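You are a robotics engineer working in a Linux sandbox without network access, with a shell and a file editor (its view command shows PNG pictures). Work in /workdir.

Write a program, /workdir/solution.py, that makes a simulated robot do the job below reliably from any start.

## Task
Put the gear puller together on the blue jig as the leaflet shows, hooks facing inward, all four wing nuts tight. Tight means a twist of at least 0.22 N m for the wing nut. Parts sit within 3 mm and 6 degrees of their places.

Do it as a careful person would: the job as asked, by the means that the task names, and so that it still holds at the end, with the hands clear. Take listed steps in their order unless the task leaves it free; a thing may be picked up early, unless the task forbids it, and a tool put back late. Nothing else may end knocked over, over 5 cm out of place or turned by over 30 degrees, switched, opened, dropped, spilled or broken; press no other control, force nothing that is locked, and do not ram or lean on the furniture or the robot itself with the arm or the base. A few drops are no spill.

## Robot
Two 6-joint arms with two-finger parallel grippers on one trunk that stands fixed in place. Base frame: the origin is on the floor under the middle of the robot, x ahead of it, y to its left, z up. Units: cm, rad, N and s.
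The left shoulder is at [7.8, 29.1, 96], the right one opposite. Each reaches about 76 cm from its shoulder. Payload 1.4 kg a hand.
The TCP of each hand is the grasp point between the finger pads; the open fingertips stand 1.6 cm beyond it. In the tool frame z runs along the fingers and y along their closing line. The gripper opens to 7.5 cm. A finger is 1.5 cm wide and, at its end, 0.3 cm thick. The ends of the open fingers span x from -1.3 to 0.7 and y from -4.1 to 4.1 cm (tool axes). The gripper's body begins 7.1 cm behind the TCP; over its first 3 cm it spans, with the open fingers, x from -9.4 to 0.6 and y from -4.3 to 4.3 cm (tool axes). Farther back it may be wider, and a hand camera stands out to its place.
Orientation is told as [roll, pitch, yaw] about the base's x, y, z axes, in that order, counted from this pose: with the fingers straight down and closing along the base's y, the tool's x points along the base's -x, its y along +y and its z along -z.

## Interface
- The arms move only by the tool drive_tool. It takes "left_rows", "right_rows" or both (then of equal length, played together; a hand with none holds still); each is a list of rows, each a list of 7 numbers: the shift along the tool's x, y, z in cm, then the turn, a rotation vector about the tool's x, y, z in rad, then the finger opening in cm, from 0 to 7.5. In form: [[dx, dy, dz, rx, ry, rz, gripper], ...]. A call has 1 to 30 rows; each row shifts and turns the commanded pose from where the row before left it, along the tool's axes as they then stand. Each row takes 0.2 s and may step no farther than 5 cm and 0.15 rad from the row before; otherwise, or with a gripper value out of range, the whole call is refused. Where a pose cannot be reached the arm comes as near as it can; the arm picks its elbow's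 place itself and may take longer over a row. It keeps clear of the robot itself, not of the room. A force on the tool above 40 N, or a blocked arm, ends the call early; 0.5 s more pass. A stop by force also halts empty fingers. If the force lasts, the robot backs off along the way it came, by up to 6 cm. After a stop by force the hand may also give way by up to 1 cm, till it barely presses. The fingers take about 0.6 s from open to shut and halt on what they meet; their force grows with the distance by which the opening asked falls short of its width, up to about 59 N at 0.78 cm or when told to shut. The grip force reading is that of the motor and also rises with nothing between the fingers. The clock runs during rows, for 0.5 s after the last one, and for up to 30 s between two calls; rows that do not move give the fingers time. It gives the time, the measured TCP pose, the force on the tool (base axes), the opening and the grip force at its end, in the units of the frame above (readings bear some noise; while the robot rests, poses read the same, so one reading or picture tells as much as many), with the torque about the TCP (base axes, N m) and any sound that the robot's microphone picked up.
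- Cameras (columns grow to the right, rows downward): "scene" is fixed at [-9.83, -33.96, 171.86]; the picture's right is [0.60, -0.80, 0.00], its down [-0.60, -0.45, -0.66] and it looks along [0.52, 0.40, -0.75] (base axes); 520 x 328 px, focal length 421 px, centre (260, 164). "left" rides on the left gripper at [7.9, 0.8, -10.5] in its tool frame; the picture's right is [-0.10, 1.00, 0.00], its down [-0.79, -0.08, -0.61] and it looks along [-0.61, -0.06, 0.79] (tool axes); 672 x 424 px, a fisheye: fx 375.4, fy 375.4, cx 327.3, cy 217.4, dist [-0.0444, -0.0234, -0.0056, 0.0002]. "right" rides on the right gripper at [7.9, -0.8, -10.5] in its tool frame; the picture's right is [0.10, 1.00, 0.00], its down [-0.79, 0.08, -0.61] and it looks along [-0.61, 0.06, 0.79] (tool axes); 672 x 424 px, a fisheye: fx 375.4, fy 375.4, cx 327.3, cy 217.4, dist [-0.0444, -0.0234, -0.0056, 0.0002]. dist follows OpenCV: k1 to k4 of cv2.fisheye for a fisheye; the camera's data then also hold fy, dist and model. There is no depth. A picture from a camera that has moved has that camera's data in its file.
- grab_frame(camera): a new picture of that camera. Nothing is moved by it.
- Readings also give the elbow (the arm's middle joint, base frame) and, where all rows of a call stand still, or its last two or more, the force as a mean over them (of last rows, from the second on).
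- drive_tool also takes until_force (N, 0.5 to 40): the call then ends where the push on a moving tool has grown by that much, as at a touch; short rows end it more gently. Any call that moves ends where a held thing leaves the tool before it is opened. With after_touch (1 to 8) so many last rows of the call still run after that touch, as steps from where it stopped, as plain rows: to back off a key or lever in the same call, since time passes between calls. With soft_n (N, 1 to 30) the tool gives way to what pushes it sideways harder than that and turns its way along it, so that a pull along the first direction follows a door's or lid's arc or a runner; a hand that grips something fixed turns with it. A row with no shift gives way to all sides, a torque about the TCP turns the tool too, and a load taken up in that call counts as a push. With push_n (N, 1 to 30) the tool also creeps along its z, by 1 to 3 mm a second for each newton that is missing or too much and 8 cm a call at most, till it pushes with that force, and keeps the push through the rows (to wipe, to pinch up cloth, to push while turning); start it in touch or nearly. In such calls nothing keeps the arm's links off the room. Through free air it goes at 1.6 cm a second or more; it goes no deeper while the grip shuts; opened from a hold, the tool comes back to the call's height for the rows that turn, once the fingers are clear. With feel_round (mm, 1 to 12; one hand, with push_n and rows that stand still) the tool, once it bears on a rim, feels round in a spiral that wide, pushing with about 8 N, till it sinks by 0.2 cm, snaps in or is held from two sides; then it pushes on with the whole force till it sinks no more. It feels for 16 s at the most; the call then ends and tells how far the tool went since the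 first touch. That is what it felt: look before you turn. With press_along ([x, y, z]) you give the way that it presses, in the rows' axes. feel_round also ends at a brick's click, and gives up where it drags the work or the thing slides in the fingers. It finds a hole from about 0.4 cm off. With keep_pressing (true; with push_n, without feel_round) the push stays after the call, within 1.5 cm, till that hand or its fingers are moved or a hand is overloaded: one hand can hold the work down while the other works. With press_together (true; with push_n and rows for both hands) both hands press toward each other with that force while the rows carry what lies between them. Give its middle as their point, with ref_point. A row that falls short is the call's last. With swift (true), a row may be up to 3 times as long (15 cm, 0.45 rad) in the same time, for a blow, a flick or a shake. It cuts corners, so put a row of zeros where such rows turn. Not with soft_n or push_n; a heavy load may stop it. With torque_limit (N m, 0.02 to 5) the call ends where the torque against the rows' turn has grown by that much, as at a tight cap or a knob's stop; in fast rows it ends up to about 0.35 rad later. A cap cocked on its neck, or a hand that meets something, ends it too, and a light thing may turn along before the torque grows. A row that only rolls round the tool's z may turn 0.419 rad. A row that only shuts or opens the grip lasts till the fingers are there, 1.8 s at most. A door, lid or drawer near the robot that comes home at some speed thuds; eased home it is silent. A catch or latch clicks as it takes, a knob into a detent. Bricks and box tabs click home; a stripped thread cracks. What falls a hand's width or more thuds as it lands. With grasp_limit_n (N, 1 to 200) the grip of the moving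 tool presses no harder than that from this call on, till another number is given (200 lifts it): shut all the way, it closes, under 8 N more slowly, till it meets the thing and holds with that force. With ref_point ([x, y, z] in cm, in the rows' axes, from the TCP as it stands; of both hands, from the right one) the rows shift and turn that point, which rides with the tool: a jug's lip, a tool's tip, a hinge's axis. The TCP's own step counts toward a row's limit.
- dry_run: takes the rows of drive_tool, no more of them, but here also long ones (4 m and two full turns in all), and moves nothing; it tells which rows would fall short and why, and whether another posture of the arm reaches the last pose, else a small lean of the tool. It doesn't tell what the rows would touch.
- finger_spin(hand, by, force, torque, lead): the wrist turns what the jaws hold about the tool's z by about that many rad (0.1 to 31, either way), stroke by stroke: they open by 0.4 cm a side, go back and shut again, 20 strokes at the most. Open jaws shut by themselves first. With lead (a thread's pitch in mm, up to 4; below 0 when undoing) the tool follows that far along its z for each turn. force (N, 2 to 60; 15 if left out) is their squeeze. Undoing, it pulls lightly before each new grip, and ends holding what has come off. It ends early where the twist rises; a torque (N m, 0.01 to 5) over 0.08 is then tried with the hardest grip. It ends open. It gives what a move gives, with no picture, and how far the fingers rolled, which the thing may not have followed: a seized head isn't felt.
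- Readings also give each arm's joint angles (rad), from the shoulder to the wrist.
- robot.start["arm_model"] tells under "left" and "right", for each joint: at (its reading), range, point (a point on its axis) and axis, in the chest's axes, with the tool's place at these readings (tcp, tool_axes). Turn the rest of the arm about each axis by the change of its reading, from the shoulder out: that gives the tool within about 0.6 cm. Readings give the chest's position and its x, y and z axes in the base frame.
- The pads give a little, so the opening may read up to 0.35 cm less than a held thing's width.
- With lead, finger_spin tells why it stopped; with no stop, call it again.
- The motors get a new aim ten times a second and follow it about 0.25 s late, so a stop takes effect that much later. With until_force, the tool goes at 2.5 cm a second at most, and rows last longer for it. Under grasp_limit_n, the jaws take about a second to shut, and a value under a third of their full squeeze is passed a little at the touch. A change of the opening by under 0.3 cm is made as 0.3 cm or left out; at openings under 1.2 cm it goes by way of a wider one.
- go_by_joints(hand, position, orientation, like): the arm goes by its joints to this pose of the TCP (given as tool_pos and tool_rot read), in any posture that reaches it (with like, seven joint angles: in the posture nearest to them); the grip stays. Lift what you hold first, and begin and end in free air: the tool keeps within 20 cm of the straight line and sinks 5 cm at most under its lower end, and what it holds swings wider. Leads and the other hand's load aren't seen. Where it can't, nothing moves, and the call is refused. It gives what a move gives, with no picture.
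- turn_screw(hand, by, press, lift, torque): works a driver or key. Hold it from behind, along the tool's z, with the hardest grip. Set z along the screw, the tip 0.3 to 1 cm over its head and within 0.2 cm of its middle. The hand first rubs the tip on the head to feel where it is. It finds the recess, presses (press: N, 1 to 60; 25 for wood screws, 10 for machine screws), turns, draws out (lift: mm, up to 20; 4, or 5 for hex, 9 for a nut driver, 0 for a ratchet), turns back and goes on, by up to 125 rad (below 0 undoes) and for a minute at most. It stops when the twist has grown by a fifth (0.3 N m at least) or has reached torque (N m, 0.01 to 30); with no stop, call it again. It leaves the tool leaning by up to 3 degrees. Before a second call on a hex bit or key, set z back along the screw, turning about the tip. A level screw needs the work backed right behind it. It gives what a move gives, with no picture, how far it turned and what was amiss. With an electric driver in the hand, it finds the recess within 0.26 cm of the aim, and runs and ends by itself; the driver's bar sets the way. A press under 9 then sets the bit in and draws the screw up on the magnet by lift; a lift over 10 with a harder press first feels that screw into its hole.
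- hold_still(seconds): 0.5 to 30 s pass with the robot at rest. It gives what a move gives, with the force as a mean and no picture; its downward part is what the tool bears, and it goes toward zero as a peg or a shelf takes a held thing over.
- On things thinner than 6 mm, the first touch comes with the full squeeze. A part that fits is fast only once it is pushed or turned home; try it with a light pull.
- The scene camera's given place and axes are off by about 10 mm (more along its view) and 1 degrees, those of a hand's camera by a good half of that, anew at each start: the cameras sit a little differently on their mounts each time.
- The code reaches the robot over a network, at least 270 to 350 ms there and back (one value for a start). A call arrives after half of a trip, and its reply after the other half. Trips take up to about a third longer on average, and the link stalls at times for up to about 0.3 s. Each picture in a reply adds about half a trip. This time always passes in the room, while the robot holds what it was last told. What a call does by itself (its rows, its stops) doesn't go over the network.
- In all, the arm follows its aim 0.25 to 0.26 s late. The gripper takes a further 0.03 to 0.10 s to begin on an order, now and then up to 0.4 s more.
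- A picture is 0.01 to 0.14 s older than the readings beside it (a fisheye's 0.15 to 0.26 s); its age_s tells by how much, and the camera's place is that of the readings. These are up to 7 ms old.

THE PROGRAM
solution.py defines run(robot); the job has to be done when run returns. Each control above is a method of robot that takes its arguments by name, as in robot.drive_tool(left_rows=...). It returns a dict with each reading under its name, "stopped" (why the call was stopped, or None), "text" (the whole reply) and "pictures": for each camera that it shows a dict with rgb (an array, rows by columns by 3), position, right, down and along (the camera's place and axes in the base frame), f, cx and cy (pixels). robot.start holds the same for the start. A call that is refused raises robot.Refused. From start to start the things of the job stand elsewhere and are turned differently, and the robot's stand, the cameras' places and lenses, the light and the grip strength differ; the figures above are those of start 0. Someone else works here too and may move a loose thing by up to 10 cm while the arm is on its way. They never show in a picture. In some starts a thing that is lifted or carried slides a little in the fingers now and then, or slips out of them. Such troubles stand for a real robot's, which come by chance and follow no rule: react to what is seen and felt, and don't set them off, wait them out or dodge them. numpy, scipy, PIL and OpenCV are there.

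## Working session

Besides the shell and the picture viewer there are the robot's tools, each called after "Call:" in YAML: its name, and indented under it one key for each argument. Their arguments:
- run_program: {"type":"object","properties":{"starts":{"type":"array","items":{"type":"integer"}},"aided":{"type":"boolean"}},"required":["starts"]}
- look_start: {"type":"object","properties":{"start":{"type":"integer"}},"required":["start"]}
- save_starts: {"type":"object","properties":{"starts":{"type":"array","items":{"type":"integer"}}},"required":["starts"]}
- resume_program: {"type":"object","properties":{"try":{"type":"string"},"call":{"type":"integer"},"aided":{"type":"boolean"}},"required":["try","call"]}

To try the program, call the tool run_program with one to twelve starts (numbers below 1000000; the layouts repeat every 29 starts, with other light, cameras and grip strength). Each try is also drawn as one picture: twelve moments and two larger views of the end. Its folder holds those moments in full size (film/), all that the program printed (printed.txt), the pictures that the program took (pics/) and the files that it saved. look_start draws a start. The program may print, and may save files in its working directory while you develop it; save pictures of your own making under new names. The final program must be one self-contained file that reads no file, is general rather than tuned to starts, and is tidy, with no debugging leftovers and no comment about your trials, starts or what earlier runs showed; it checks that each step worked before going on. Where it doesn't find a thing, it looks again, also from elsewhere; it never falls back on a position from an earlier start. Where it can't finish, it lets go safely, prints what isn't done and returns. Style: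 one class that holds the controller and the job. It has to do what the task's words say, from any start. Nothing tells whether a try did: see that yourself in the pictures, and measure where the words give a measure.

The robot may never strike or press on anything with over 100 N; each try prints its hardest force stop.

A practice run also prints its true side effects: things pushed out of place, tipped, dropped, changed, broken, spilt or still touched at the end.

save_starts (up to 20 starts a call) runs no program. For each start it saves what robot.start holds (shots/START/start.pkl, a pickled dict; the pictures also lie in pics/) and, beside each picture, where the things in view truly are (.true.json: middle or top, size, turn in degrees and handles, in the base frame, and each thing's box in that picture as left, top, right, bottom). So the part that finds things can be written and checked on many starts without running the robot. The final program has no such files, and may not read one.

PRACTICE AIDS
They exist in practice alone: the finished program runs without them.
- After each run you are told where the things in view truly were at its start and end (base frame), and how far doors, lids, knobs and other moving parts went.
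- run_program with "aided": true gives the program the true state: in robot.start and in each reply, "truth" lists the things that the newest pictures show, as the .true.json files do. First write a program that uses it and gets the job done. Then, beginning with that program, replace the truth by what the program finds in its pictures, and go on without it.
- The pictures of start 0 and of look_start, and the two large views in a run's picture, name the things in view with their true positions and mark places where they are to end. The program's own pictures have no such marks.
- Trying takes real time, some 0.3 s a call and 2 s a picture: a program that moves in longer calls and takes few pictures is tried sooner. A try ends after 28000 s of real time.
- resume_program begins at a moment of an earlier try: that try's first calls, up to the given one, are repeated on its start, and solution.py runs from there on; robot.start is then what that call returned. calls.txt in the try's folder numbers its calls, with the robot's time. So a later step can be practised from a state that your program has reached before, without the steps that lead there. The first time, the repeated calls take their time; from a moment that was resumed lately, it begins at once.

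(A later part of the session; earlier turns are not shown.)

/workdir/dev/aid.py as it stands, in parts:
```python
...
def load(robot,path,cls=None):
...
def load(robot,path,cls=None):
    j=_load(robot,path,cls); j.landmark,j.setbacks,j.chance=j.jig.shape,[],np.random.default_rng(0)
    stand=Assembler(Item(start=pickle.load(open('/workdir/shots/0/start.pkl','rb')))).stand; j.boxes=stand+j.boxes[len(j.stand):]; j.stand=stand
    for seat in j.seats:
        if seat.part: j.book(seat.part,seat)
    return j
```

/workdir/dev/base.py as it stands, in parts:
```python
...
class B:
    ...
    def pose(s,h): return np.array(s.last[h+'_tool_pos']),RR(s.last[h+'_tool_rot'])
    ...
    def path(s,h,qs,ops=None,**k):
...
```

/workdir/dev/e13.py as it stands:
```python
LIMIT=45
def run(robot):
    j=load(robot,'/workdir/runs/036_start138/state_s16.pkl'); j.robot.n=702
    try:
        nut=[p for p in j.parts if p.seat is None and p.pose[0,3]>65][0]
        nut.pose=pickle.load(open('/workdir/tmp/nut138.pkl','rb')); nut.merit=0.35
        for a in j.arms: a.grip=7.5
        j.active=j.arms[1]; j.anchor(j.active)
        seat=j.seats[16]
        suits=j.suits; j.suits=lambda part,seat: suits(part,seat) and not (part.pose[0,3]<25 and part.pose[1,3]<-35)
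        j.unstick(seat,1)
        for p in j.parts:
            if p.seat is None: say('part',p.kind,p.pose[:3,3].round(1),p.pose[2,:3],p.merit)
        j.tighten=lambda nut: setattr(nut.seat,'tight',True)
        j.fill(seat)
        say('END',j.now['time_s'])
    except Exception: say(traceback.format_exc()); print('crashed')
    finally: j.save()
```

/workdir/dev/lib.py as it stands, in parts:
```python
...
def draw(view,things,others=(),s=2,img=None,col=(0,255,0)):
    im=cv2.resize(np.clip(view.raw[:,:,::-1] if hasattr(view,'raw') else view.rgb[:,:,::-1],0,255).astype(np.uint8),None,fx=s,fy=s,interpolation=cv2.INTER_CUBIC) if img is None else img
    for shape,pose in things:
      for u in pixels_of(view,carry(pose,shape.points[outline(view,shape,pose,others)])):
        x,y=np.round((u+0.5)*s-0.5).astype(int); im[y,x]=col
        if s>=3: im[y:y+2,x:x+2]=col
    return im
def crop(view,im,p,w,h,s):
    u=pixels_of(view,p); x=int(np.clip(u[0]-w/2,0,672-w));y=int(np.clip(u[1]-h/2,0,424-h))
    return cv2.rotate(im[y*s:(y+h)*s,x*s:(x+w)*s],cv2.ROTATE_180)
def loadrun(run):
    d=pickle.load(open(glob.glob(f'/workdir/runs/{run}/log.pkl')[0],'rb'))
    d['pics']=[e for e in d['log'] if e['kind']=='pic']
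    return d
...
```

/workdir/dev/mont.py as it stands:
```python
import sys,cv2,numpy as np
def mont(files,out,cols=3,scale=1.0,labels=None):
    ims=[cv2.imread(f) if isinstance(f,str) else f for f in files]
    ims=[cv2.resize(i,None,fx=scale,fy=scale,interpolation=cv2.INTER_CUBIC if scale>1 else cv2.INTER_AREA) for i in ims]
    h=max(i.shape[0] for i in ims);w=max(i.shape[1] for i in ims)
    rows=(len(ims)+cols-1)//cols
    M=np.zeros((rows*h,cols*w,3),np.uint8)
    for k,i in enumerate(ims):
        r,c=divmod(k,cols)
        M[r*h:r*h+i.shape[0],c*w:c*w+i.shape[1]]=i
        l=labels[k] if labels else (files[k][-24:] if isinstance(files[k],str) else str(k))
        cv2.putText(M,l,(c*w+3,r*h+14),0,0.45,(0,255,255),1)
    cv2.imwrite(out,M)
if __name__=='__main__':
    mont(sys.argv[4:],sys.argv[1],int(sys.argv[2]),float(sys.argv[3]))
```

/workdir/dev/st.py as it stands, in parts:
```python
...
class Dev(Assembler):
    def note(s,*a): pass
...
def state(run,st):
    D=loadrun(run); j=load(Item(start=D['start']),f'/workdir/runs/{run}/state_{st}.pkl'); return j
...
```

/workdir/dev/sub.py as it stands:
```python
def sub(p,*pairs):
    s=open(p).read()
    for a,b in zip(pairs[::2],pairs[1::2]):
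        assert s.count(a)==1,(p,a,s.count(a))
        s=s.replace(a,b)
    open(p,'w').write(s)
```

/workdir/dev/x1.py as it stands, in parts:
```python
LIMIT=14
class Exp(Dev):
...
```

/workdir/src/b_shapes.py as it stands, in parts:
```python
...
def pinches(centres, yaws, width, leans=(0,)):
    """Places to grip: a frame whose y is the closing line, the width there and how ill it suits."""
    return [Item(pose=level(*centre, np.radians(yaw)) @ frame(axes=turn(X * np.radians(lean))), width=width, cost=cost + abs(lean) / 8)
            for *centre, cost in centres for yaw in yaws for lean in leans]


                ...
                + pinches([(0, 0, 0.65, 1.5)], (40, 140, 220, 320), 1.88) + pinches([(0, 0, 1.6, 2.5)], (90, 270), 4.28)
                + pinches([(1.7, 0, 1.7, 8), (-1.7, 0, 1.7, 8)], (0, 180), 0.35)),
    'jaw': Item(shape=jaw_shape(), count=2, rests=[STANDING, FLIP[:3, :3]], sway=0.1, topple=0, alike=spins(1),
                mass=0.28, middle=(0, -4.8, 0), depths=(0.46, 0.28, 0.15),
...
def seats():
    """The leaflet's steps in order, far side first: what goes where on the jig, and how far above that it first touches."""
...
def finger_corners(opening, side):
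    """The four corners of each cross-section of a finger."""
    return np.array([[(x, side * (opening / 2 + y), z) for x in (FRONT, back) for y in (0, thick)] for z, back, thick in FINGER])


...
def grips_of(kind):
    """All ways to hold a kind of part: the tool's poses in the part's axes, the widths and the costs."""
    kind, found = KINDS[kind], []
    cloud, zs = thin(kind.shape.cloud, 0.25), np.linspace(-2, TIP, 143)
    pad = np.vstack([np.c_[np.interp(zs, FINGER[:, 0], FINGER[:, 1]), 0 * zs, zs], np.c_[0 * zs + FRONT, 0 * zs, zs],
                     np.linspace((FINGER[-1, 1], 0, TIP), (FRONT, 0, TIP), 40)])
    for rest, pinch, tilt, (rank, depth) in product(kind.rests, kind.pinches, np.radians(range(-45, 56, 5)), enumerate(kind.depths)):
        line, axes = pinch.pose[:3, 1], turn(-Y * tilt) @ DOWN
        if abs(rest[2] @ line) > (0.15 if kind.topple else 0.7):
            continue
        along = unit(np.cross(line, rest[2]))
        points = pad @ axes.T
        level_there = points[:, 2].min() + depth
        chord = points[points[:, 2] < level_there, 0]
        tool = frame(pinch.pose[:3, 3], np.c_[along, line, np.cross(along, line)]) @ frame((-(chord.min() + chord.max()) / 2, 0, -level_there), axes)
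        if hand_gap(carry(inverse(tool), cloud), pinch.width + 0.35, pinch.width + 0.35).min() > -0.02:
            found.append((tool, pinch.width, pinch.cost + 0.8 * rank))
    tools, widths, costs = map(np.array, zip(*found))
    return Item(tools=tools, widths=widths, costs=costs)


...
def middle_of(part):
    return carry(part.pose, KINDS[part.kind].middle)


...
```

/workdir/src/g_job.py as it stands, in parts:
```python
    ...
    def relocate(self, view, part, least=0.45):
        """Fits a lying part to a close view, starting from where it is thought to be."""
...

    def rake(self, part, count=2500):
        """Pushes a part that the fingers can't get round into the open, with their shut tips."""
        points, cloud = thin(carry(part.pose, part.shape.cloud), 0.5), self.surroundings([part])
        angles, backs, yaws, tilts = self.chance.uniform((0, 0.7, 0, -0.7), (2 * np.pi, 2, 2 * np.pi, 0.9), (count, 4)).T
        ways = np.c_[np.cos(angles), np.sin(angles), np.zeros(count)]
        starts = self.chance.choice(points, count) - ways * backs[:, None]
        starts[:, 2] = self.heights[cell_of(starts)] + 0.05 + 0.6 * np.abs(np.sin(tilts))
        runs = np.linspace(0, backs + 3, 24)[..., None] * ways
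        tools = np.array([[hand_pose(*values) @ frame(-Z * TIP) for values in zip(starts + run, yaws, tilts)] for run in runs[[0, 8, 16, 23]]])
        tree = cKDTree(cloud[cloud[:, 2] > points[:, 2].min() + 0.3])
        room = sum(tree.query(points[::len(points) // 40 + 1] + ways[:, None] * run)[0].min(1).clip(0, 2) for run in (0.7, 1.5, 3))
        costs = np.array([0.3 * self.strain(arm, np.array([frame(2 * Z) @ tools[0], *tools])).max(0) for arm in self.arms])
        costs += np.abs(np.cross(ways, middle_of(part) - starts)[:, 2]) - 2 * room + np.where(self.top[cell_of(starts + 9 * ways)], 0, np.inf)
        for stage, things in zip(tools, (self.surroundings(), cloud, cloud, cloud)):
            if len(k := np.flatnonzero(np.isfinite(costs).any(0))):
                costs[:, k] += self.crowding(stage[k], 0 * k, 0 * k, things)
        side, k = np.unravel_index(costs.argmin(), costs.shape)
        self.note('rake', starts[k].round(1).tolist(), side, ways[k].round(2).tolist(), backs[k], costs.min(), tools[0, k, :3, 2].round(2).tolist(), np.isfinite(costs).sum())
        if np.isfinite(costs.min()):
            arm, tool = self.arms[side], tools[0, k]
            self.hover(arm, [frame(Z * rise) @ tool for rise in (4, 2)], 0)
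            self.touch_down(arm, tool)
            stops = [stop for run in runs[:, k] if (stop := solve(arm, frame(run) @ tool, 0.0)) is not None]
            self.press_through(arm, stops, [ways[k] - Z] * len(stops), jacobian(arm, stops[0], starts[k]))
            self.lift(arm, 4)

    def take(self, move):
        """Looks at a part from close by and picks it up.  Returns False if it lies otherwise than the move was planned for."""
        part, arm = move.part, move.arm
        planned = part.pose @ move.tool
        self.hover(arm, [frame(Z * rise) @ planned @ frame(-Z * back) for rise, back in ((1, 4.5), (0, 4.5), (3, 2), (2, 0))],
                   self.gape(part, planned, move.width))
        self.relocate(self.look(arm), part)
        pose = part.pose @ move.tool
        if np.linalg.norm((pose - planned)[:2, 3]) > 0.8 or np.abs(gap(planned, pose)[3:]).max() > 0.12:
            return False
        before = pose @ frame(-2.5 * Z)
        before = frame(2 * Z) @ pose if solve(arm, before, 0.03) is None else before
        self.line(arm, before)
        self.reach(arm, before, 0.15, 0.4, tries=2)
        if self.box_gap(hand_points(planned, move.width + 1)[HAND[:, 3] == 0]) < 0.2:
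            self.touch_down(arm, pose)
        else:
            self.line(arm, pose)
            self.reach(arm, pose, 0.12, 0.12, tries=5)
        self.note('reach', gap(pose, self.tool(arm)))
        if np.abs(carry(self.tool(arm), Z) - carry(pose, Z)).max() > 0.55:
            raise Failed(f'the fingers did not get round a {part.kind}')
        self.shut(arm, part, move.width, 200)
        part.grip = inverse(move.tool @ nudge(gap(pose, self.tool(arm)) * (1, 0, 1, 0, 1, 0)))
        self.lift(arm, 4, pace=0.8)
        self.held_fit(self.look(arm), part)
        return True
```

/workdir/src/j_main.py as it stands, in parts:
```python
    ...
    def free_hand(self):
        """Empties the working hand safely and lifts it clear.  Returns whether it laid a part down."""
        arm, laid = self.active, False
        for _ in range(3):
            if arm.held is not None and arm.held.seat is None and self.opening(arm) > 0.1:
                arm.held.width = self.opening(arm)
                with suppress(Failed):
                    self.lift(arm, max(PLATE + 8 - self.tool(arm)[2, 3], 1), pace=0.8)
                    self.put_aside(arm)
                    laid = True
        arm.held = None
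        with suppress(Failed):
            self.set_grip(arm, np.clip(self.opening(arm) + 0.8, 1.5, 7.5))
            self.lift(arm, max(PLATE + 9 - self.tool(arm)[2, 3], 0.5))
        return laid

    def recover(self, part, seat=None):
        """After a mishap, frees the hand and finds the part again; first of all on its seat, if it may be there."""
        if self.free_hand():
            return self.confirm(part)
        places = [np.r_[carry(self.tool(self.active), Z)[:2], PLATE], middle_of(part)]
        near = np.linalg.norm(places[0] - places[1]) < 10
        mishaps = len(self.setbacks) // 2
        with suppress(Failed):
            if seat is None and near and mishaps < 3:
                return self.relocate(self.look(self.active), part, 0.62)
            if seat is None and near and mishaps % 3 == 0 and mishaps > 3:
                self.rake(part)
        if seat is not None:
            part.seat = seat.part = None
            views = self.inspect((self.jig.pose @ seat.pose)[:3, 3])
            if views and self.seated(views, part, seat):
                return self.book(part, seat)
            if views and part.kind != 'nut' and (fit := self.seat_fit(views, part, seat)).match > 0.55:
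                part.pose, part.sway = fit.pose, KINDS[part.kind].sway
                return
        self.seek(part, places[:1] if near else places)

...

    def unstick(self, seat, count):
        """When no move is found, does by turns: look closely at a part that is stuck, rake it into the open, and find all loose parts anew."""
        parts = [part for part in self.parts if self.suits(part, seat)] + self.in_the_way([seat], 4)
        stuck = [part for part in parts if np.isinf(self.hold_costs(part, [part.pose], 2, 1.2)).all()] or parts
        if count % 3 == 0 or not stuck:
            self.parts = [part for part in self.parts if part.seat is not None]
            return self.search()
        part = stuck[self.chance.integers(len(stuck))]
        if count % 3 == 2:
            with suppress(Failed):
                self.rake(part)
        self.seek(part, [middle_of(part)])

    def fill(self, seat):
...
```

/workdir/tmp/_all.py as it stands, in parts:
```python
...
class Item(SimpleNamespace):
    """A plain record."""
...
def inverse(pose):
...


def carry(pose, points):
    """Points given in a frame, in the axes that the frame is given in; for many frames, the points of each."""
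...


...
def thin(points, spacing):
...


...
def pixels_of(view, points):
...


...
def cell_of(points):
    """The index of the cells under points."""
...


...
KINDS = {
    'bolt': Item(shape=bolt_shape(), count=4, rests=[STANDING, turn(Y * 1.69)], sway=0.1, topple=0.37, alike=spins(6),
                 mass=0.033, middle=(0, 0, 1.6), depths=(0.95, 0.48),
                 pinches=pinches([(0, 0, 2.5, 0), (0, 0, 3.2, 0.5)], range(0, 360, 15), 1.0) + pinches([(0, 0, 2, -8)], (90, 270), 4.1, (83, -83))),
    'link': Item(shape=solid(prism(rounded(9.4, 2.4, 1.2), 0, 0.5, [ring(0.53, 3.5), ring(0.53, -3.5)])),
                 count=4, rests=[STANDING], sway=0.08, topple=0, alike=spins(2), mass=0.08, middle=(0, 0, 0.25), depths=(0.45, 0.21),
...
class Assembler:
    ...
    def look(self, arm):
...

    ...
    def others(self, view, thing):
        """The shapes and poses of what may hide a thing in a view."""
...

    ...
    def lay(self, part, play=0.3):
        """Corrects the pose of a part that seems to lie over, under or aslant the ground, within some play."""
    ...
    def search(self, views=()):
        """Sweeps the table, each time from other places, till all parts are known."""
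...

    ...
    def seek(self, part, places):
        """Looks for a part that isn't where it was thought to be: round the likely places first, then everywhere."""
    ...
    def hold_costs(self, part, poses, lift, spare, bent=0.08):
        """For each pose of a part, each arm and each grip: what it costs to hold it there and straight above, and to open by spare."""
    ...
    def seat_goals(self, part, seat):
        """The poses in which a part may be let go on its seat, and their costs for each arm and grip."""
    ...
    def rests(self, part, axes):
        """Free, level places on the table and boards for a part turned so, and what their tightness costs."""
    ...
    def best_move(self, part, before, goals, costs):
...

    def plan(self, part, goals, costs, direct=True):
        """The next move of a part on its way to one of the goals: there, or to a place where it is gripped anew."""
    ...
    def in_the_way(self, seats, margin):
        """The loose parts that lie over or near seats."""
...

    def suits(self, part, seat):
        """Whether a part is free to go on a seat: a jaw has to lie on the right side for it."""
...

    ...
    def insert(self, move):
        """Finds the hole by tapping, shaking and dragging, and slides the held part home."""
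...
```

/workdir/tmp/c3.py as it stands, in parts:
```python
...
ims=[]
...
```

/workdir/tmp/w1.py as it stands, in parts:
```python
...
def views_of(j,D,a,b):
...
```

View /workdir/tmp/a.png

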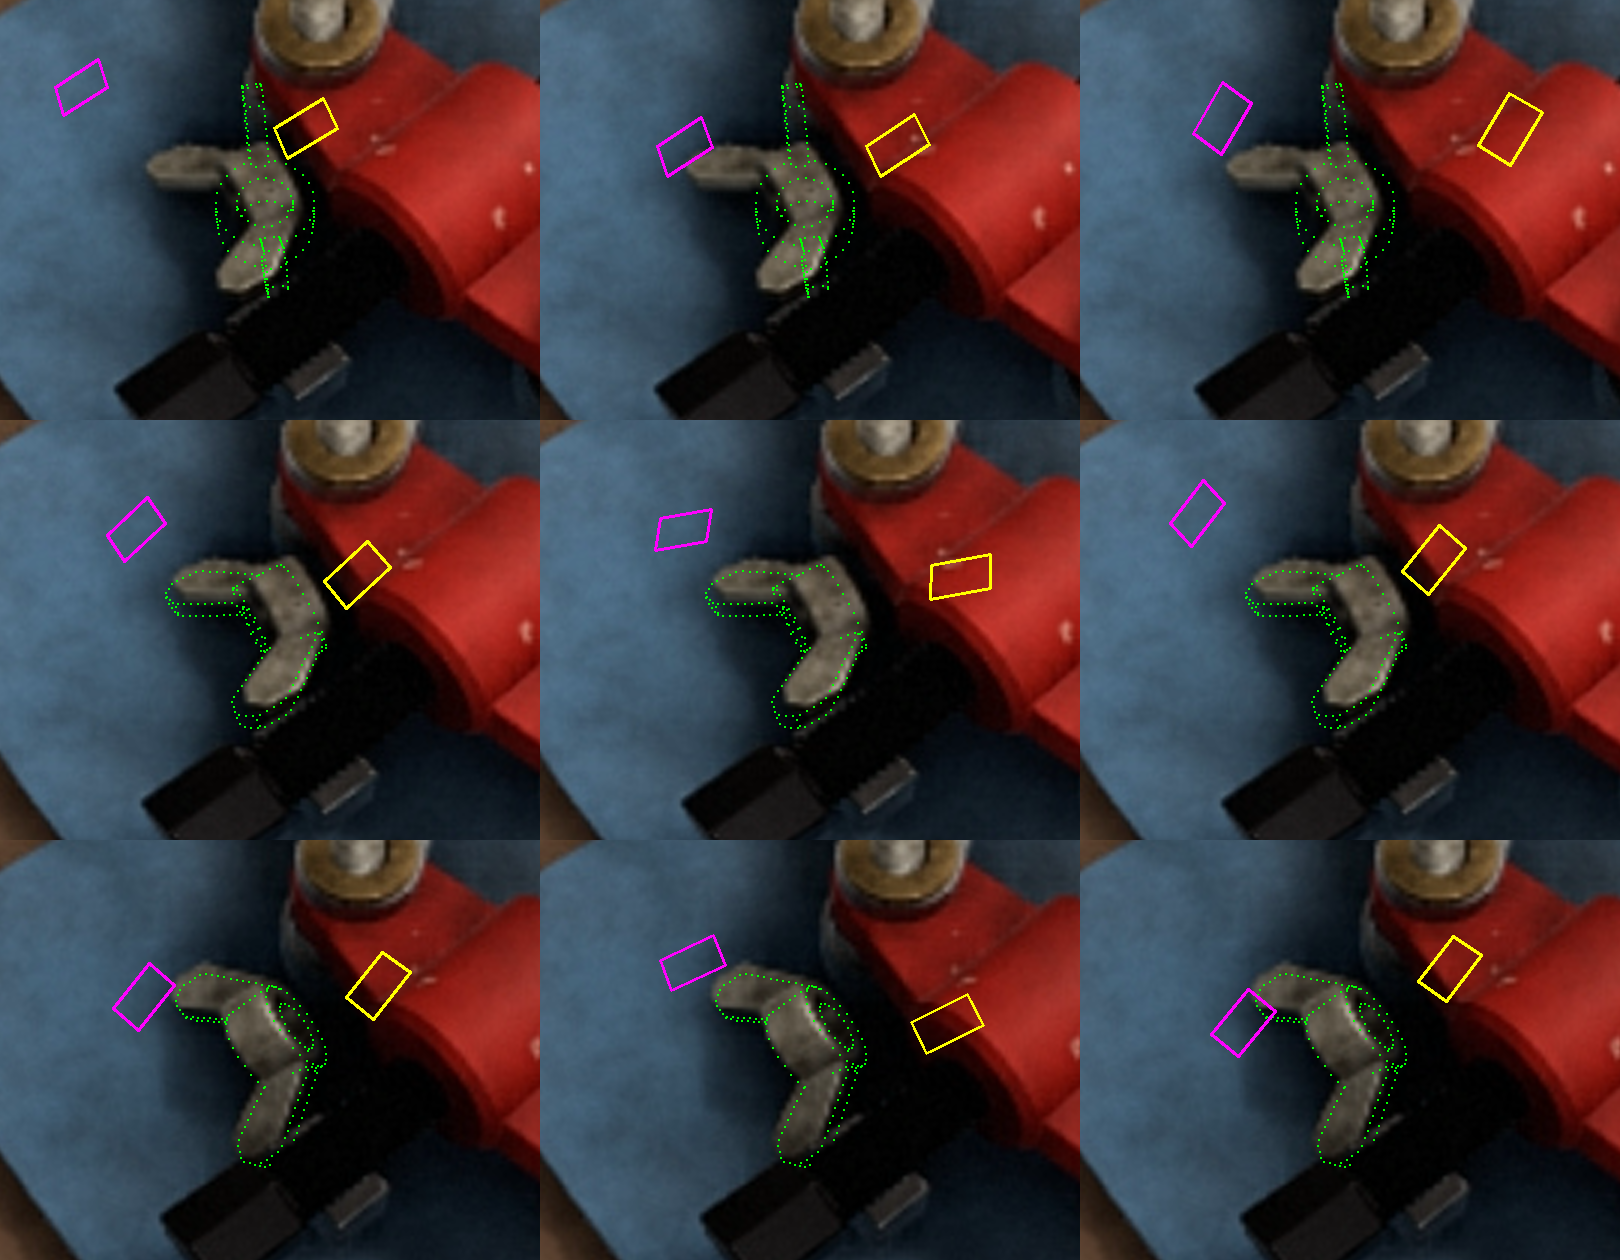

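```bash
cd /workdir; python3 - <<'E'
import sys; sys.path.insert(0,'dev')
from sub import sub
sub('src/g_job.py',
"starts[:, 2] = self.heights[cell_of(starts)] + 0.05 + 0.6 * np.abs(np.sin(tilts))",
"starts[:, 2] = max(points[:, 2].min(), self.heights[cell_of(points)].min()) + 0.05 + 0.6 * np.abs(np.sin(tilts))")
E
python3 tmp/c3.py
```

```text
rake [45.5, 2.0, 75.7] 0 [-0.65, -0.76, 0.0] 1.0507227278930313 inf [-0.6, -0.16, -0.78] 0
1.5327379703521729
rake [44.2, 3.6, 75.7] 0 [0.83, -0.56, 0.0] 1.1683184037096515 5.6627635292392835 [-0.19, -0.64, -0.75] 1
1.5010693073272705
rake [44.3, 1.6, 75.6] 0 [0.71, 0.71, 0.0] 1.7940544534904308 inf [0.06, -0.37, -0.93] 0
1.5638487339019775
rake [46.2, 3.8, 75.6] 0 [0.95, -0.32, 0.0] 1.3611051495463802 0.8047588357539989 [-0.22, -0.5, -0.84] 10
1.2688543796539307
rake [48.0, 1.6, 75.4] 0 [-0.49, 0.87, 0.0] 1.9585181652597596 2.391896869647163 [0.05, 0.12, -0.99] 12
1.4276957511901855
rake [48.7, 2.0, 75.5] 0 [-0.83, 0.55, 0.0] 1.4638476107578917 1.0960187259688308 [-0.1, -0.36, -0.93] 20
1.3020339012145996
rake [49.3, 2.7, 75.1] 0 [-0.99, -0.12, 0.0] 1.3207950367362566 -0.3536737901215219 [-0.02, -0.07, -1.0] 16
1.5391685962677002
rake [49.3, 2.0, 75.3] 0 [-0.93, 0.36, 0.0] 1.406726780967173 0.03972681465869149 [-0.03, -0.37, -0.93] 13
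1.5350685119628906
rake [49.7, 3.0, 75.3] 0 [-1.0, -0.04, 0.0] 1.9199751353483043 -0.21475976697748733 [-0.17, -0.4, -0.9] 19
1.6546521186828613
```

View /workdir/tmp/a.png

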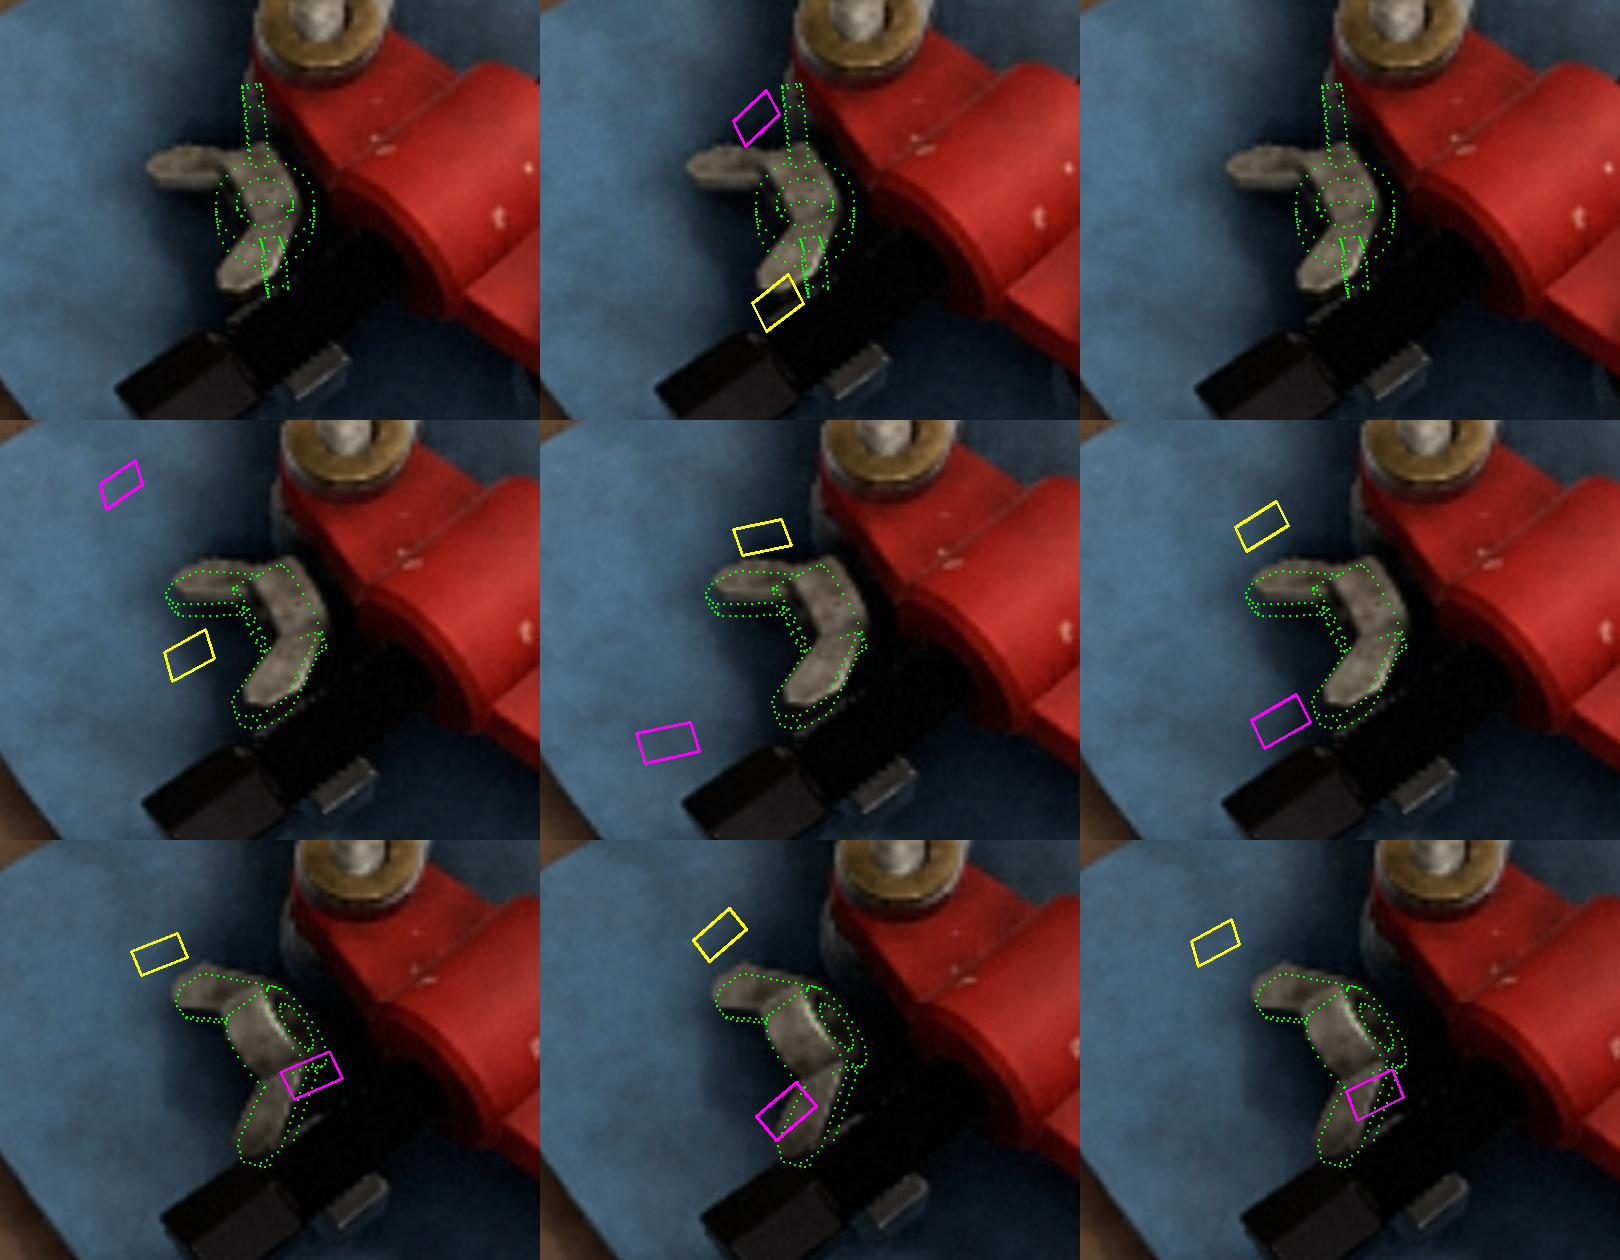

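```bash
cd /workdir; python3 - <<'E'
import sys; sys.path.insert(0,'dev')
from sub import sub
sub('src/b_shapes.py',
"""                + pinches([(1.7, 0, 1.7, 8), (-1.7, 0, 1.7, 8)], (0, 180), 0.35)),""",
"""                + pinches([(1.7, 0, 1.7, 8), (-1.7, 0, 1.7, 8)], (0, 180), 0.35)
                + pinches([(1.65, 0, 1.5, 8)], (-102, 78), 0.95, (-34, 34)) + pinches([(-1.65, 0, 1.5, 8)], (102, -78), 0.95, (-34, 34))),""")
E
cat > tmp/c4.py <<'E'
exec(open('/workdir/tmp/w1.py').read().split("if __name__")[0])
j=state('036_start138','s16'); D=loadrun('037_start138'); j.note=lambda *a: print(*a)
nut=[p for p in j.parts if p.seat is None and p.pose[0,3]>65][0]
G=grips_of('nut'); print(len(G.widths),{w:int((G.widths==w).sum()) for w in set(G.widths)})
ims=[]
for name,(a,b) in (('a',(716,720)),('b',(747,751))):
    nut.pose=pickle.load(open(f'/workdir/tmp/nut138{name}.pkl','rb')); j.lay(nut)
    for spare in (1.2,0.7):
        c=j.hold_costs(nut,[nut.pose],2,spare)[0]
        print(name,spare,[(a,G.widths[k],round(c[a,k],1)) for a,k in np.argwhere(np.isfinite(c))][:12])
    t=time.time(); m=j.plan(nut,*j.seat_goals(nut,j.seats[16])); print(m.cost,time.time()-t)
    if np.isfinite(m.cost):
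        print(m.arm.name,m.width,m.pose.round(2),(nut.pose@m.tool).round(2))
        for v in views_of(j,D,a,b):
            im=draw(v,[(nut.shape,nut.pose)],j.others(v,nut),s=3)
            for side in (1,-1):
                P=pixels_of(v,carry(nut.pose@m.tool,finger_corners(m.width+1.2,side)[-1][[0,1,3,2]])); cv2.polylines(im,[np.int32(P*3)],True,(0,255,255),2)
            ims.append(crop(v,im,middle_of(nut),180,140,3))
mont(ims,'/workdir/tmp/a.png',3,1,['']*len(ims))
E
python3 tmp/c4.py
```

```text
604 {np.float64(0.35): 168, np.float64(1.88): 268, np.float64(4.28): 168}
a 1.2 []
a 0.7 []
inf 0.6076638698577881
b 1.2 []
b 0.7 []
inf 0.617440938949585Traceback (most recent call last):
  File "/workdir/tmp/c4.py", line 19, in <module>
    mont(ims,'/workdir/tmp/a.png',3,1,['']*len(ims))
    ~~~~^^^^^^^^^^^^^^^^^^^^^^^^^^^^^^^^^^^^^^^^^^^^
  File "/workdir/dev/mont.py", line 5, in mont
    h=max(i.shape[0] for i in ims);w=max(i.shape[1] for i in ims)
ValueError: max() iterable argument is empty
```

```bash
cd /workdir; cat > tmp/c5.py <<'E'
exec(open('/workdir/dev/lib.py').read())
kind=KINDS['nut']; rest=kind.rests[1]
for p in kind.pinches[-8:]: print(p.pose[:3,1].round(2), round(rest[2]@p.pose[:3,1],3))
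cloud=thin(kind.shape.cloud,0.25)
for p in kind.pinches[-8:-4]:
    q=carry(inverse(p.pose),kind.shape.cloud); 
    for r in (0.3,0.55,0.8):
        k=(np.abs(q[:,0])<r)&(np.abs(q[:,1])<1.2); print(r,q[k,1].min().round(2),q[k,1].max().round(2),end=' | ')
    print()
E
python3 tmp/c5.py
```

```text
[ 0.81 -0.17 -0.56] 0.151
[ 0.81 -0.17  0.56] -0.443
[-0.81  0.17 -0.56] 0.443
[-0.81  0.17  0.56] -0.151
[-0.81 -0.17 -0.56] 0.151
[-0.81 -0.17  0.56] -0.443
[ 0.81  0.17 -0.56] 0.443
[0.81 0.17 0.56] -0.151
0.3 -1.19 0.51 | 0.55 -1.19 0.51 | 0.8 -1.19 0.51 | 
0.3 -1.19 0.64 | 0.55 -1.2 0.64 | 0.8 -1.2 0.64 | 
0.3 -0.64 1.19 | 0.55 -0.64 1.2 | 0.8 -0.64 1.2 | 
0.3 -0.51 1.19 | 0.55 -0.51 1.19 | 0.8 -0.51 1.19 | 
```

```bash
cd /workdir; python3 - <<'E'
import sys; sys.path.insert(0,'dev')
from sub import sub
sub('src/b_shapes.py',"(-102, 78), 0.95","(-103, 77), 0.95","(102, -78), 0.95","(103, -77), 0.95")
E
python3 tmp/c4.py
```

```text
648 {np.float64(0.35): 168, np.float64(1.88): 268, np.float64(4.28): 168, np.float64(0.95): 44}
a 1.2 []
a 0.7 []
inf 0.6767659187316895
b 1.2 [(np.int64(0), np.float64(0.95), np.float64(3.6)), (np.int64(0), np.float64(0.95), np.float64(0.9)), (np.int64(0), np.float64(0.95), np.float64(0.3)), (np.int64(0), np.float64(0.95), np.float64(0.2)), (np.int64(0), np.float64(0.95), np.float64(0.1))]
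b 0.7 [(np.int64(0), np.float64(0.95), np.float64(3.6)), (np.int64(0), np.float64(0.95), np.float64(0.9)), (np.int64(0), np.float64(0.95), np.float64(0.3)), (np.int64(0), np.float64(0.95), np.float64(0.2)), (np.int64(0), np.float64(0.95), np.float64(0.1))]
26.022342708027722 1.706181526184082
left 0.95 [[-1.    0.    0.   41.2 ]
 [ 0.    0.53  0.85 21.96]
 [ 0.    0.85 -0.53 76.22]
 [ 0.    0.    0.    1.  ]] [[-0.8  -0.58  0.15 47.28]
 [-0.59  0.81 -0.06  2.73]
 [-0.09 -0.14 -0.99 76.8 ]
 [ 0.    0.    0.    1.  ]]
```

```bash
cd /workdir; python3 - <<'E'
import sys; sys.path.insert(0,'dev')
from sub import sub
sub('src/b_shapes.py',
"""                + pinches([(1.65, 0, 1.5, 8)], (-103, 77), 0.95, (-34, 34)) + pinches([(-1.65, 0, 1.5, 8)], (103, -77), 0.95, (-34, 34))),""",
"""                + [pinch for side, way in product((1, -1), repeat=2)
                   for pinch in pinches([(1.65 * side, 0, 1.5, 8)], np.multiply((77, 90, 103), side * way), 0.95, (36 * way,))]),""",
"(0.15 if kind.topple else 0.7)","(0.15 if kind.topple and pinch.cost < 10 else 0.55 if kind.topple else 0.7)")
E
python3 tmp/c4.py
```

```text
753 {np.float64(0.35): 168, np.float64(1.88): 268, np.float64(4.28): 168, np.float64(0.95): 149}
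a 1.2 [(np.int64(0), np.float64(0.95), np.float64(10.9)), (np.int64(0), np.float64(0.95), np.float64(11.5)), (np.int64(0), np.float64(0.95), np.float64(5.4)), (np.int64(0), np.float64(0.95), np.float64(4.3)), (np.int64(1), np.float64(0.95), np.float64(5.0))]
a 0.7 [(np.int64(0), np.float64(0.95), np.float64(10.8)), (np.int64(0), np.float64(0.95), np.float64(11.5)), (np.int64(0), np.float64(0.95), np.float64(5.4)), (np.int64(0), np.float64(0.95), np.float64(4.3)), (np.int64(1), np.float64(0.95), np.float64(5.0))]
inf 1.610478401184082
b 1.2 [(np.int64(0), np.float64(0.95), np.float64(3.3)), (np.int64(0), np.float64(0.95), np.float64(0.9)), (np.int64(0), np.float64(0.95), np.float64(0.3)), (np.int64(0), np.float64(0.95), np.float64(0.2)), (np.int64(0), np.float64(0.95), np.float64(0.1)), (np.int64(0), np.float64(0.95), np.float64(0.8))]
b 0.7 [(np.int64(0), np.float64(0.95), np.float64(3.3)), (np.int64(0), np.float64(0.95), np.float64(0.9)), (np.int64(0), np.float64(0.95), np.float64(0.3)), (np.int64(0), np.float64(0.95), np.float64(0.2)), (np.int64(0), np.float64(0.95), np.float64(0.1)), (np.int64(0), np.float64(0.95), np.float64(0.7))]
26.234167500234967 1.713857889175415
left 0.95 [[-0.5  -0.46 -0.73 51.35]
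 [-0.87  0.27  0.42 46.28]
 [ 0.    0.85 -0.53 75.32]
 [ 0.    0.    0.    1.  ]] [[-0.82 -0.55  0.16 47.26]
 [-0.57  0.82 -0.08  2.75]
 [-0.09 -0.16 -0.98 76.8 ]
 [ 0.    0.    0.    1.  ]]
```

View /workdir/tmp/a.png

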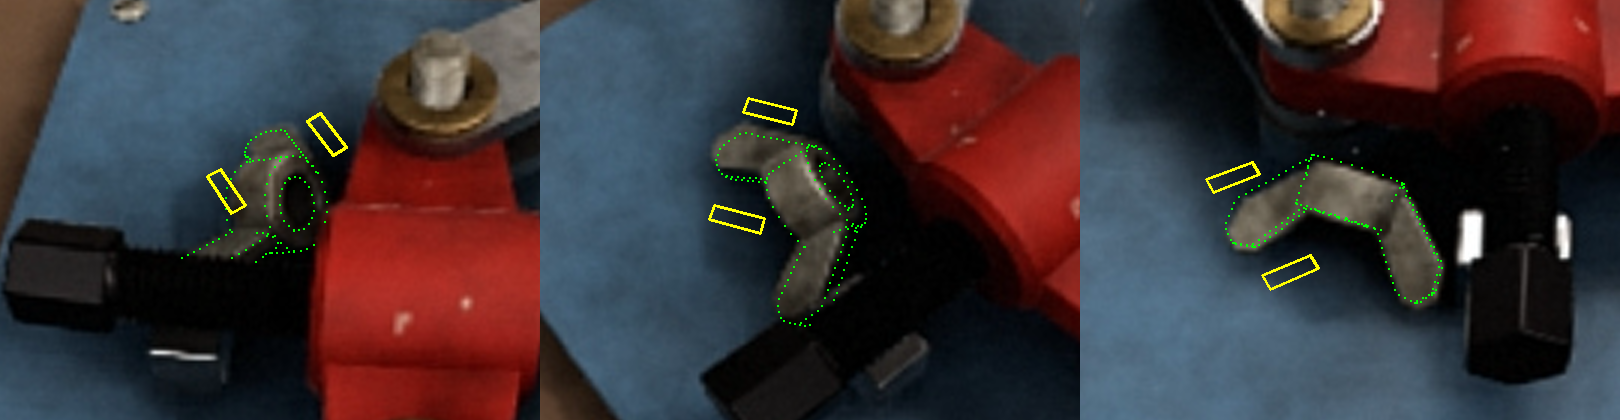

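```bash
cd /workdir; python3 - <<'E'
import sys; sys.path.insert(0,'dev')
from sub import sub
s=open('src/g_job.py').read()
a=s.index("    def rake(self, part"); b=s.index("    def take(self, move):")
open('tmp/rake.txt','w').write(s[a:b])
open('src/g_job.py','w').write(s[:a]+s[b:])
sub('src/j_main.py',
"""        mishaps = len(self.setbacks) // 2
        with suppress(Failed):
            if seat is None and near and mishaps < 3:
                return self.relocate(self.look(self.active), part, 0.62)
            if seat is None and near and mishaps % 3 == 0 and mishaps > 3:
                self.rake(part)
""",
"""        with suppress(Failed):
            if seat is None and near and len(self.setbacks) < 6:
                return self.relocate(self.look(self.active), part, 0.62)
""",
'''    def unstick(self, seat, count):
        """When no move is found, does by turns: look closely at a part that is stuck, rake it into the open, and find all loose parts anew."""
        parts = [part for part in self.parts if self.suits(part, seat)] + self.in_the_way([seat], 4)
        stuck = [part for part in parts if np.isinf(self.hold_costs(part, [part.pose], 2, 1.2)).all()] or parts
        if count % 3 == 0 or not stuck:
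            self.parts = [part for part in self.parts if part.seat is not None]
            return self.search()
        part = stuck[self.chance.integers(len(stuck))]
        if count % 3 == 2:
            with suppress(Failed):
                self.rake(part)
        self.seek(part, [middle_of(part)])
''',
'''    def fish(self, part):
        """Lifts a part out of a tight place with any grip that fits, and lays it down as it hangs."""
        for _ in range(3):
            move = self.best_move(part, grips_of(part.kind).costs, [Item()], self.hold_costs(part, [part.pose], 2, 1.2))
            if np.isinf(move.cost):
                return
            self.note('=== fish', part.kind, move.arm.name, move.cost, move.width)
            self.setbacks.append((move.arm, part.pose @ move.tool))
            with suppress(Failed):
                self.take(move)
            if self.free_hand():
                return

    def unstick(self, seat, count):
        """When no move is found: looks closely at a part that is stuck and fishes it out, or every third time finds all loose parts anew."""
        stuck = [part for part in self.parts if self.suits(part, seat)] + self.in_the_way([seat], 4)
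        if count % 3 == 0 or not stuck:
            self.parts = [part for part in self.parts if part.seat is not None]
            return self.search()
        part = stuck[self.chance.integers(len(stuck))]
        if count > 1:
            self.fish(part)
        self.seek(part, [middle_of(part)])
''')
s=open('dev/e13.py').read().replace('LIMIT=45','LIMIT=14').replace("        j.unstick(seat,1)\n","        nut.pose=pickle.load(open('/workdir/tmp/nut138a.pkl','rb')); nut.sway=0.2; nut.merit=0.5\n")
open('dev/e13.py','w').write(s)
E
cat dev/e13.py; dev/build.sh dev/e13.py
```

```text
LIMIT=14
def run(robot):
    j=load(robot,'/workdir/runs/036_start138/state_s16.pkl'); j.robot.n=702
    try:
        nut=[p for p in j.parts if p.seat is None and p.pose[0,3]>65][0]
        nut.pose=pickle.load(open('/workdir/tmp/nut138.pkl','rb')); nut.merit=0.35
        for a in j.arms: a.grip=7.5
        j.active=j.arms[1]; j.anchor(j.active)
        seat=j.seats[16]
        suits=j.suits; j.suits=lambda part,seat: suits(part,seat) and not (part.pose[0,3]<25 and part.pose[1,3]<-35)
        nut.pose=pickle.load(open('/workdir/tmp/nut138a.pkl','rb')); nut.sway=0.2; nut.merit=0.5
        for p in j.parts:
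            if p.seat is None: say('part',p.kind,p.pose[:3,3].round(1),p.pose[2,:3],p.merit)
        j.tighten=lambda nut: setattr(nut.seat,'tight',True)
        j.fill(seat)
        say('END',j.now['time_s'])
    except Exception: say(traceback.format_exc()); print('crashed')
    finally: j.save()
2267 solution.py
```

Call:
resume_program:
  try: "036_start138"
  call: 702
  aided: false

```text
start 138: the program ran to its end; ended at 2318 s after 411 calls; force stops 0; side effects: none; picture: runs/039_start138/film.png
truly, at the start (base frame, cm): puller yoke middle [54.0, 40.2, 76.6], turned 84.0 degrees; puller jaw middle [28.5, 31.0, 75.5], turned 177.0 degrees; puller jaw middle [51.4, 6.0, 75.6], turned 75.0 degrees; link bolt middle [54.3, -2.1, 76.0], turned 137.0 degrees; puller link middle [48.4, -28.3, 75.9], turned 0.0 degrees; brass washer middle [32.8, -28.3, 75.8], turned -90.0 degrees; link bolt middle [45.3, -22.7, 76.0], turned -176.0 degrees; puller link middle [48.4, -34.1, 75.9], turned 0.0 degrees; brass washer middle [32.8, -34.1, 75.8], turned -90.0 degrees; link bolt middle [25.3, -21.8, 76.0], turned 66.0 degrees; puller link middle [48.4, -39.9, 75.9], turned 0.0 degrees; brass washer middle [32.8, -39.9, 75.8], turned -90.0 degrees; link bolt middle [29.2, -51.9, 76.0], turned 13.0 degrees; puller link middle [48.4, -45.7, 75.9], turned 0.0 degrees; brass washer middle [32.8, -45.7, 75.8], turned -90.0 degrees; wing nut middle [22.2, -44.9, 75.1], turned 51.0 degrees
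truly, at the end (base frame, cm): puller yoke middle [42.0, -2.0, 77.4], turned 0.0 degrees; puller jaw middle [34.8, -9.8, 77.4], turned -179.0 degrees; puller jaw middle [49.1, -9.8, 77.4], turned -1.0 degrees; link bolt middle [49.8, -4.9, 77.6], turned 115.0 degrees; puller link middle [47.9, -1.9, 76.5], turned -57.0 degrees; brass washer middle [49.8, -4.9, 78.6], turned 120.0 degrees; link bolt middle [46.0, 1.0, 77.6], turned 180.0 degrees; puller link middle [36.0, -2.0, 76.5], turned 57.0 degrees; brass washer middle [45.9, 1.0, 78.6], turned -81.0 degrees; link bolt middle [38.0, 1.0, 77.6], turned 0.0 degrees; puller link middle [47.9, -2.0, 78.2], turned -56.0 degrees; brass washer middle [38.0, 1.1, 78.6], turned 29.0 degrees; puller link middle [36.0, -1.9, 78.2], turned 57.0 degrees; wing nut middle [22.2, -44.9, 75.1], turned 51.0 degrees; wing nut middle [49.8, -4.9, 79.8], turned 129.0 degrees; wing nut middle [20.9, -39.1, 75.1], turned 80.0 degrees
crashed
```

```bash
cd /workdir; grep -v -E 'identify.*\[\]| jig ' runs/039_start138/log.txt | grep -v -E 'identify \[ *[0-9.]+ +-[1-9][0-9]' | cut -c1-200 | head -150
```

```text
part nut [45.3  1.7 76.3] [ 0.37  0.93 -0.06] 0.5
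part nut [ 19.9 -39.6  74. ] [ 0. -0.  1.] 0.7434121689892202
part nut [ 21.1 -45.5  74. ] [0. 0. 1.] 0.6380275624385393
703 !! trouble no way was found to bring a nut to its place
709 identify [45.6  2.2] ['nut* t106 m0.39 r0.32', 'nut* t106 m0.48 r0.56']
715 identify [46.   1.8] ['nut* t93 m0.31 r0.20', 'nut* t94 m0.46 r0.51']
715 !! trouble no way was found to bring a nut to its place
721 identify [46.   2.2] ['nut* t95 m0.32 r0.21', 'nut* t93 m0.52 r0.61']
727 identify [46.   2.2] ['nut* t104 m0.32 r0.21', 'nut* t100 m0.45 r0.46']
727 !! trouble no way was found to bring a nut to its place
777 identify [46.   2.2] ['nut t0 m0.40 r0.46', 'nut t0 m0.44 r0.60']
827 review nut 0.73
827 review nut 0.73
827 identify [46.   2.2] ['nut* t107 m0.41 r0.39', 'nut* t98 m0.53 r0.67']
833 identify [44.4  2.2] ['nut* t97 m0.41 r0.41', 'nut* t90 m0.47 r0.55']
833 !! trouble no way was found to bring a nut to its place
839 identify [44.8  2.2] ['nut* t100 m0.40 r0.35', 'nut* t95 m0.44 r0.47']
839 identify [39.2 -3.8] ['nut* t95 m0.15 r0.06', 'nut* t95 m0.32 r0.18']
845 identify [44.8  2.2] ['nut* t100 m0.40 r0.35', 'nut* t95 m0.44 r0.47']
851 identify [44.8  2.2] ['nut t0 m0.35 r0.36', 'nut t0 m0.38 r0.50']
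859 identify [44.8  2.2] ['nut t0 m0.35 r0.36', 'nut t0 m0.38 r0.50']
909 review nut 0.74
909 review nut 0.70
909 identify [46.   2.2] ['nut t0 m0.39 r0.44', 'nut t0 m0.44 r0.60']
959 review nut 0.68
959 review nut 0.67
959 identify [46.   2.2] ['nut* t93 m0.52 r0.63', 'nut* t87 m0.69 r1.00']
959 !! trouble no way was found to bring a nut to its place
965 identify [44.4  2.2] ['nut t122 m0.38 r0.36', 'nut t121 m0.41 r0.52']
971 identify [44.4  2.2] ['nut t122 m0.38 r0.36', 'nut t121 m0.41 r0.52']
977 identify [44.4  2.2] ['nut* t82 m0.50 r0.56', 'nut* t80 m0.57 r0.72']
983 identify [44.4  2.2] ['nut* t82 m0.50 r0.56', 'nut* t80 m0.57 r0.72']
983 !! trouble no way was found to bring a nut to its place
1035 identify [44.8  2.2] ['nut t122 m0.43 r0.48', 'nut t122 m0.47 r0.66']
1049 identify [44.8  2.2] ['nut t0 m0.35 r0.39', 'nut t0 m0.40 r0.50']
1049 identify [42.8  2.6] ['nut* t113 m0.36 r0.29', 'nut* t111 m0.42 r0.48']
1049 !! trouble no way was found to bring a nut to its place
1055 identify [46.   2.2] ['nut* t93 m0.33 r0.22', 'nut* t86 m0.52 r0.63']
1061 identify [46.   2.2] ['nut* t93 m0.31 r0.19', 'nut* t93 m0.45 r0.49']
1061 identify [49.2  0.6] ['nut t122 m0.26 r0.18', 'nut t122 m0.24 r0.17']
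1061 !! trouble no way was found to bring a nut to its place
1067 identify [46.   2.2] ['nut* t93 m0.31 r0.20', 'nut* t93 m0.44 r0.48']
1073 identify [46.   2.2] ['nut* t95 m0.34 r0.23', 'nut* t90 m0.53 r0.65']
1073 !! trouble no way was found to bring a nut to its place
Traceback (most recent call last):
  File "solution.py", line 2147, in fill
    self.advance(seat)
    ~~~~~~~~~~~~^^^^^^
  File "solution.py", line 2101, in advance
    move = self.next_move(seat)
  File "solution.py", line 1588, in next_move
    raise Failed(f'no way was found to bring a {seat.kind} to its place')
<run_path>.Failed: no way was found to bring a nut to its place

During handling of the above exception, another exception occurred:

Traceback (most recent call last):
  File "solution.py", line 2264, in run
    j.fill(seat)
    ~~~~~~^^^^^^
  File "solution.py", line 2158, in fill
    self.unstick(seat, stalls)
    ~~~~~~~~~~~~^^^^^^^^^^^^^^
  File "solution.py", line 2135, in unstick
    return self.search()
           ~~~~~~~~~~~^^
  File "solution.py", line 1399, in search
    views += self.sweep(shift)
             ~~~~~~~~~~^^^^^^^
  File "solution.py", line 1365, in sweep
    views += self.picture_from(arm, next(self.viewpoints(arm, spot, (30, 35, 26), (shift[2],), (0.1, -0.1, 0.3, -0.3, 0.5)), None))
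             ~~~~~~~~~~~~~~~~~^^^^^^^^^^^^^^^^^^^^^^^^^^^^^^^^^^^^^^^^^^^^^^^^^^^^^^^^^^^^^^^^^^^^^^^^^^^^^^^^^^^^^^^^^^^^^^^^^^^^^
  File "solution.py", line 1351, in picture_from
    self.travel(arm, joints, 7.5)
    ~~~~~~~~~~~^^^^^^^^^^^^^^^^^^
  File "solution.py", line 989, in travel
    self.go(arm, stops, grips=opening)
    ~~~~~~~^^^^^^^^^^^^^^^^^^^^^^^^^^^
  File "solution.py", line 882, in go
    self.drive(arm, aims + aims[-1:], **options)
    ~~~~~~~~~~^^^^^^^^^^^^^^^^^^^^^^^^^^^^^^^^^^
  File "solution.py", line 2216, in drive
    q0=s.joints(arm); ok=super().drive(arm,aims,*a,**k)
                         ~~~~~~~~~~~~~^^^^^^^^^^^^^^^^^
  File "solution.py", line 849, in drive
    self.now = self.robot.drive_tool(**{arm.name + '_rows': rows[first:first + 30]}, **options)
               ~~~~~~~~~~~~~~~~~~~~~^^^^^^^^^^^^^^^^^^^^^^^^^^^^^^^^^^^^^^^^^^^^^^^^^^^^^^^^^^^
  File "solution.py", line 2187, in call
    if time.time()-T_START>LIMIT*60: raise TimeoutError('dev limit')
                                     ^^^^^^^^^^^^^^^^^^^^^^^^^^^^^^^
TimeoutError: dev limit
```

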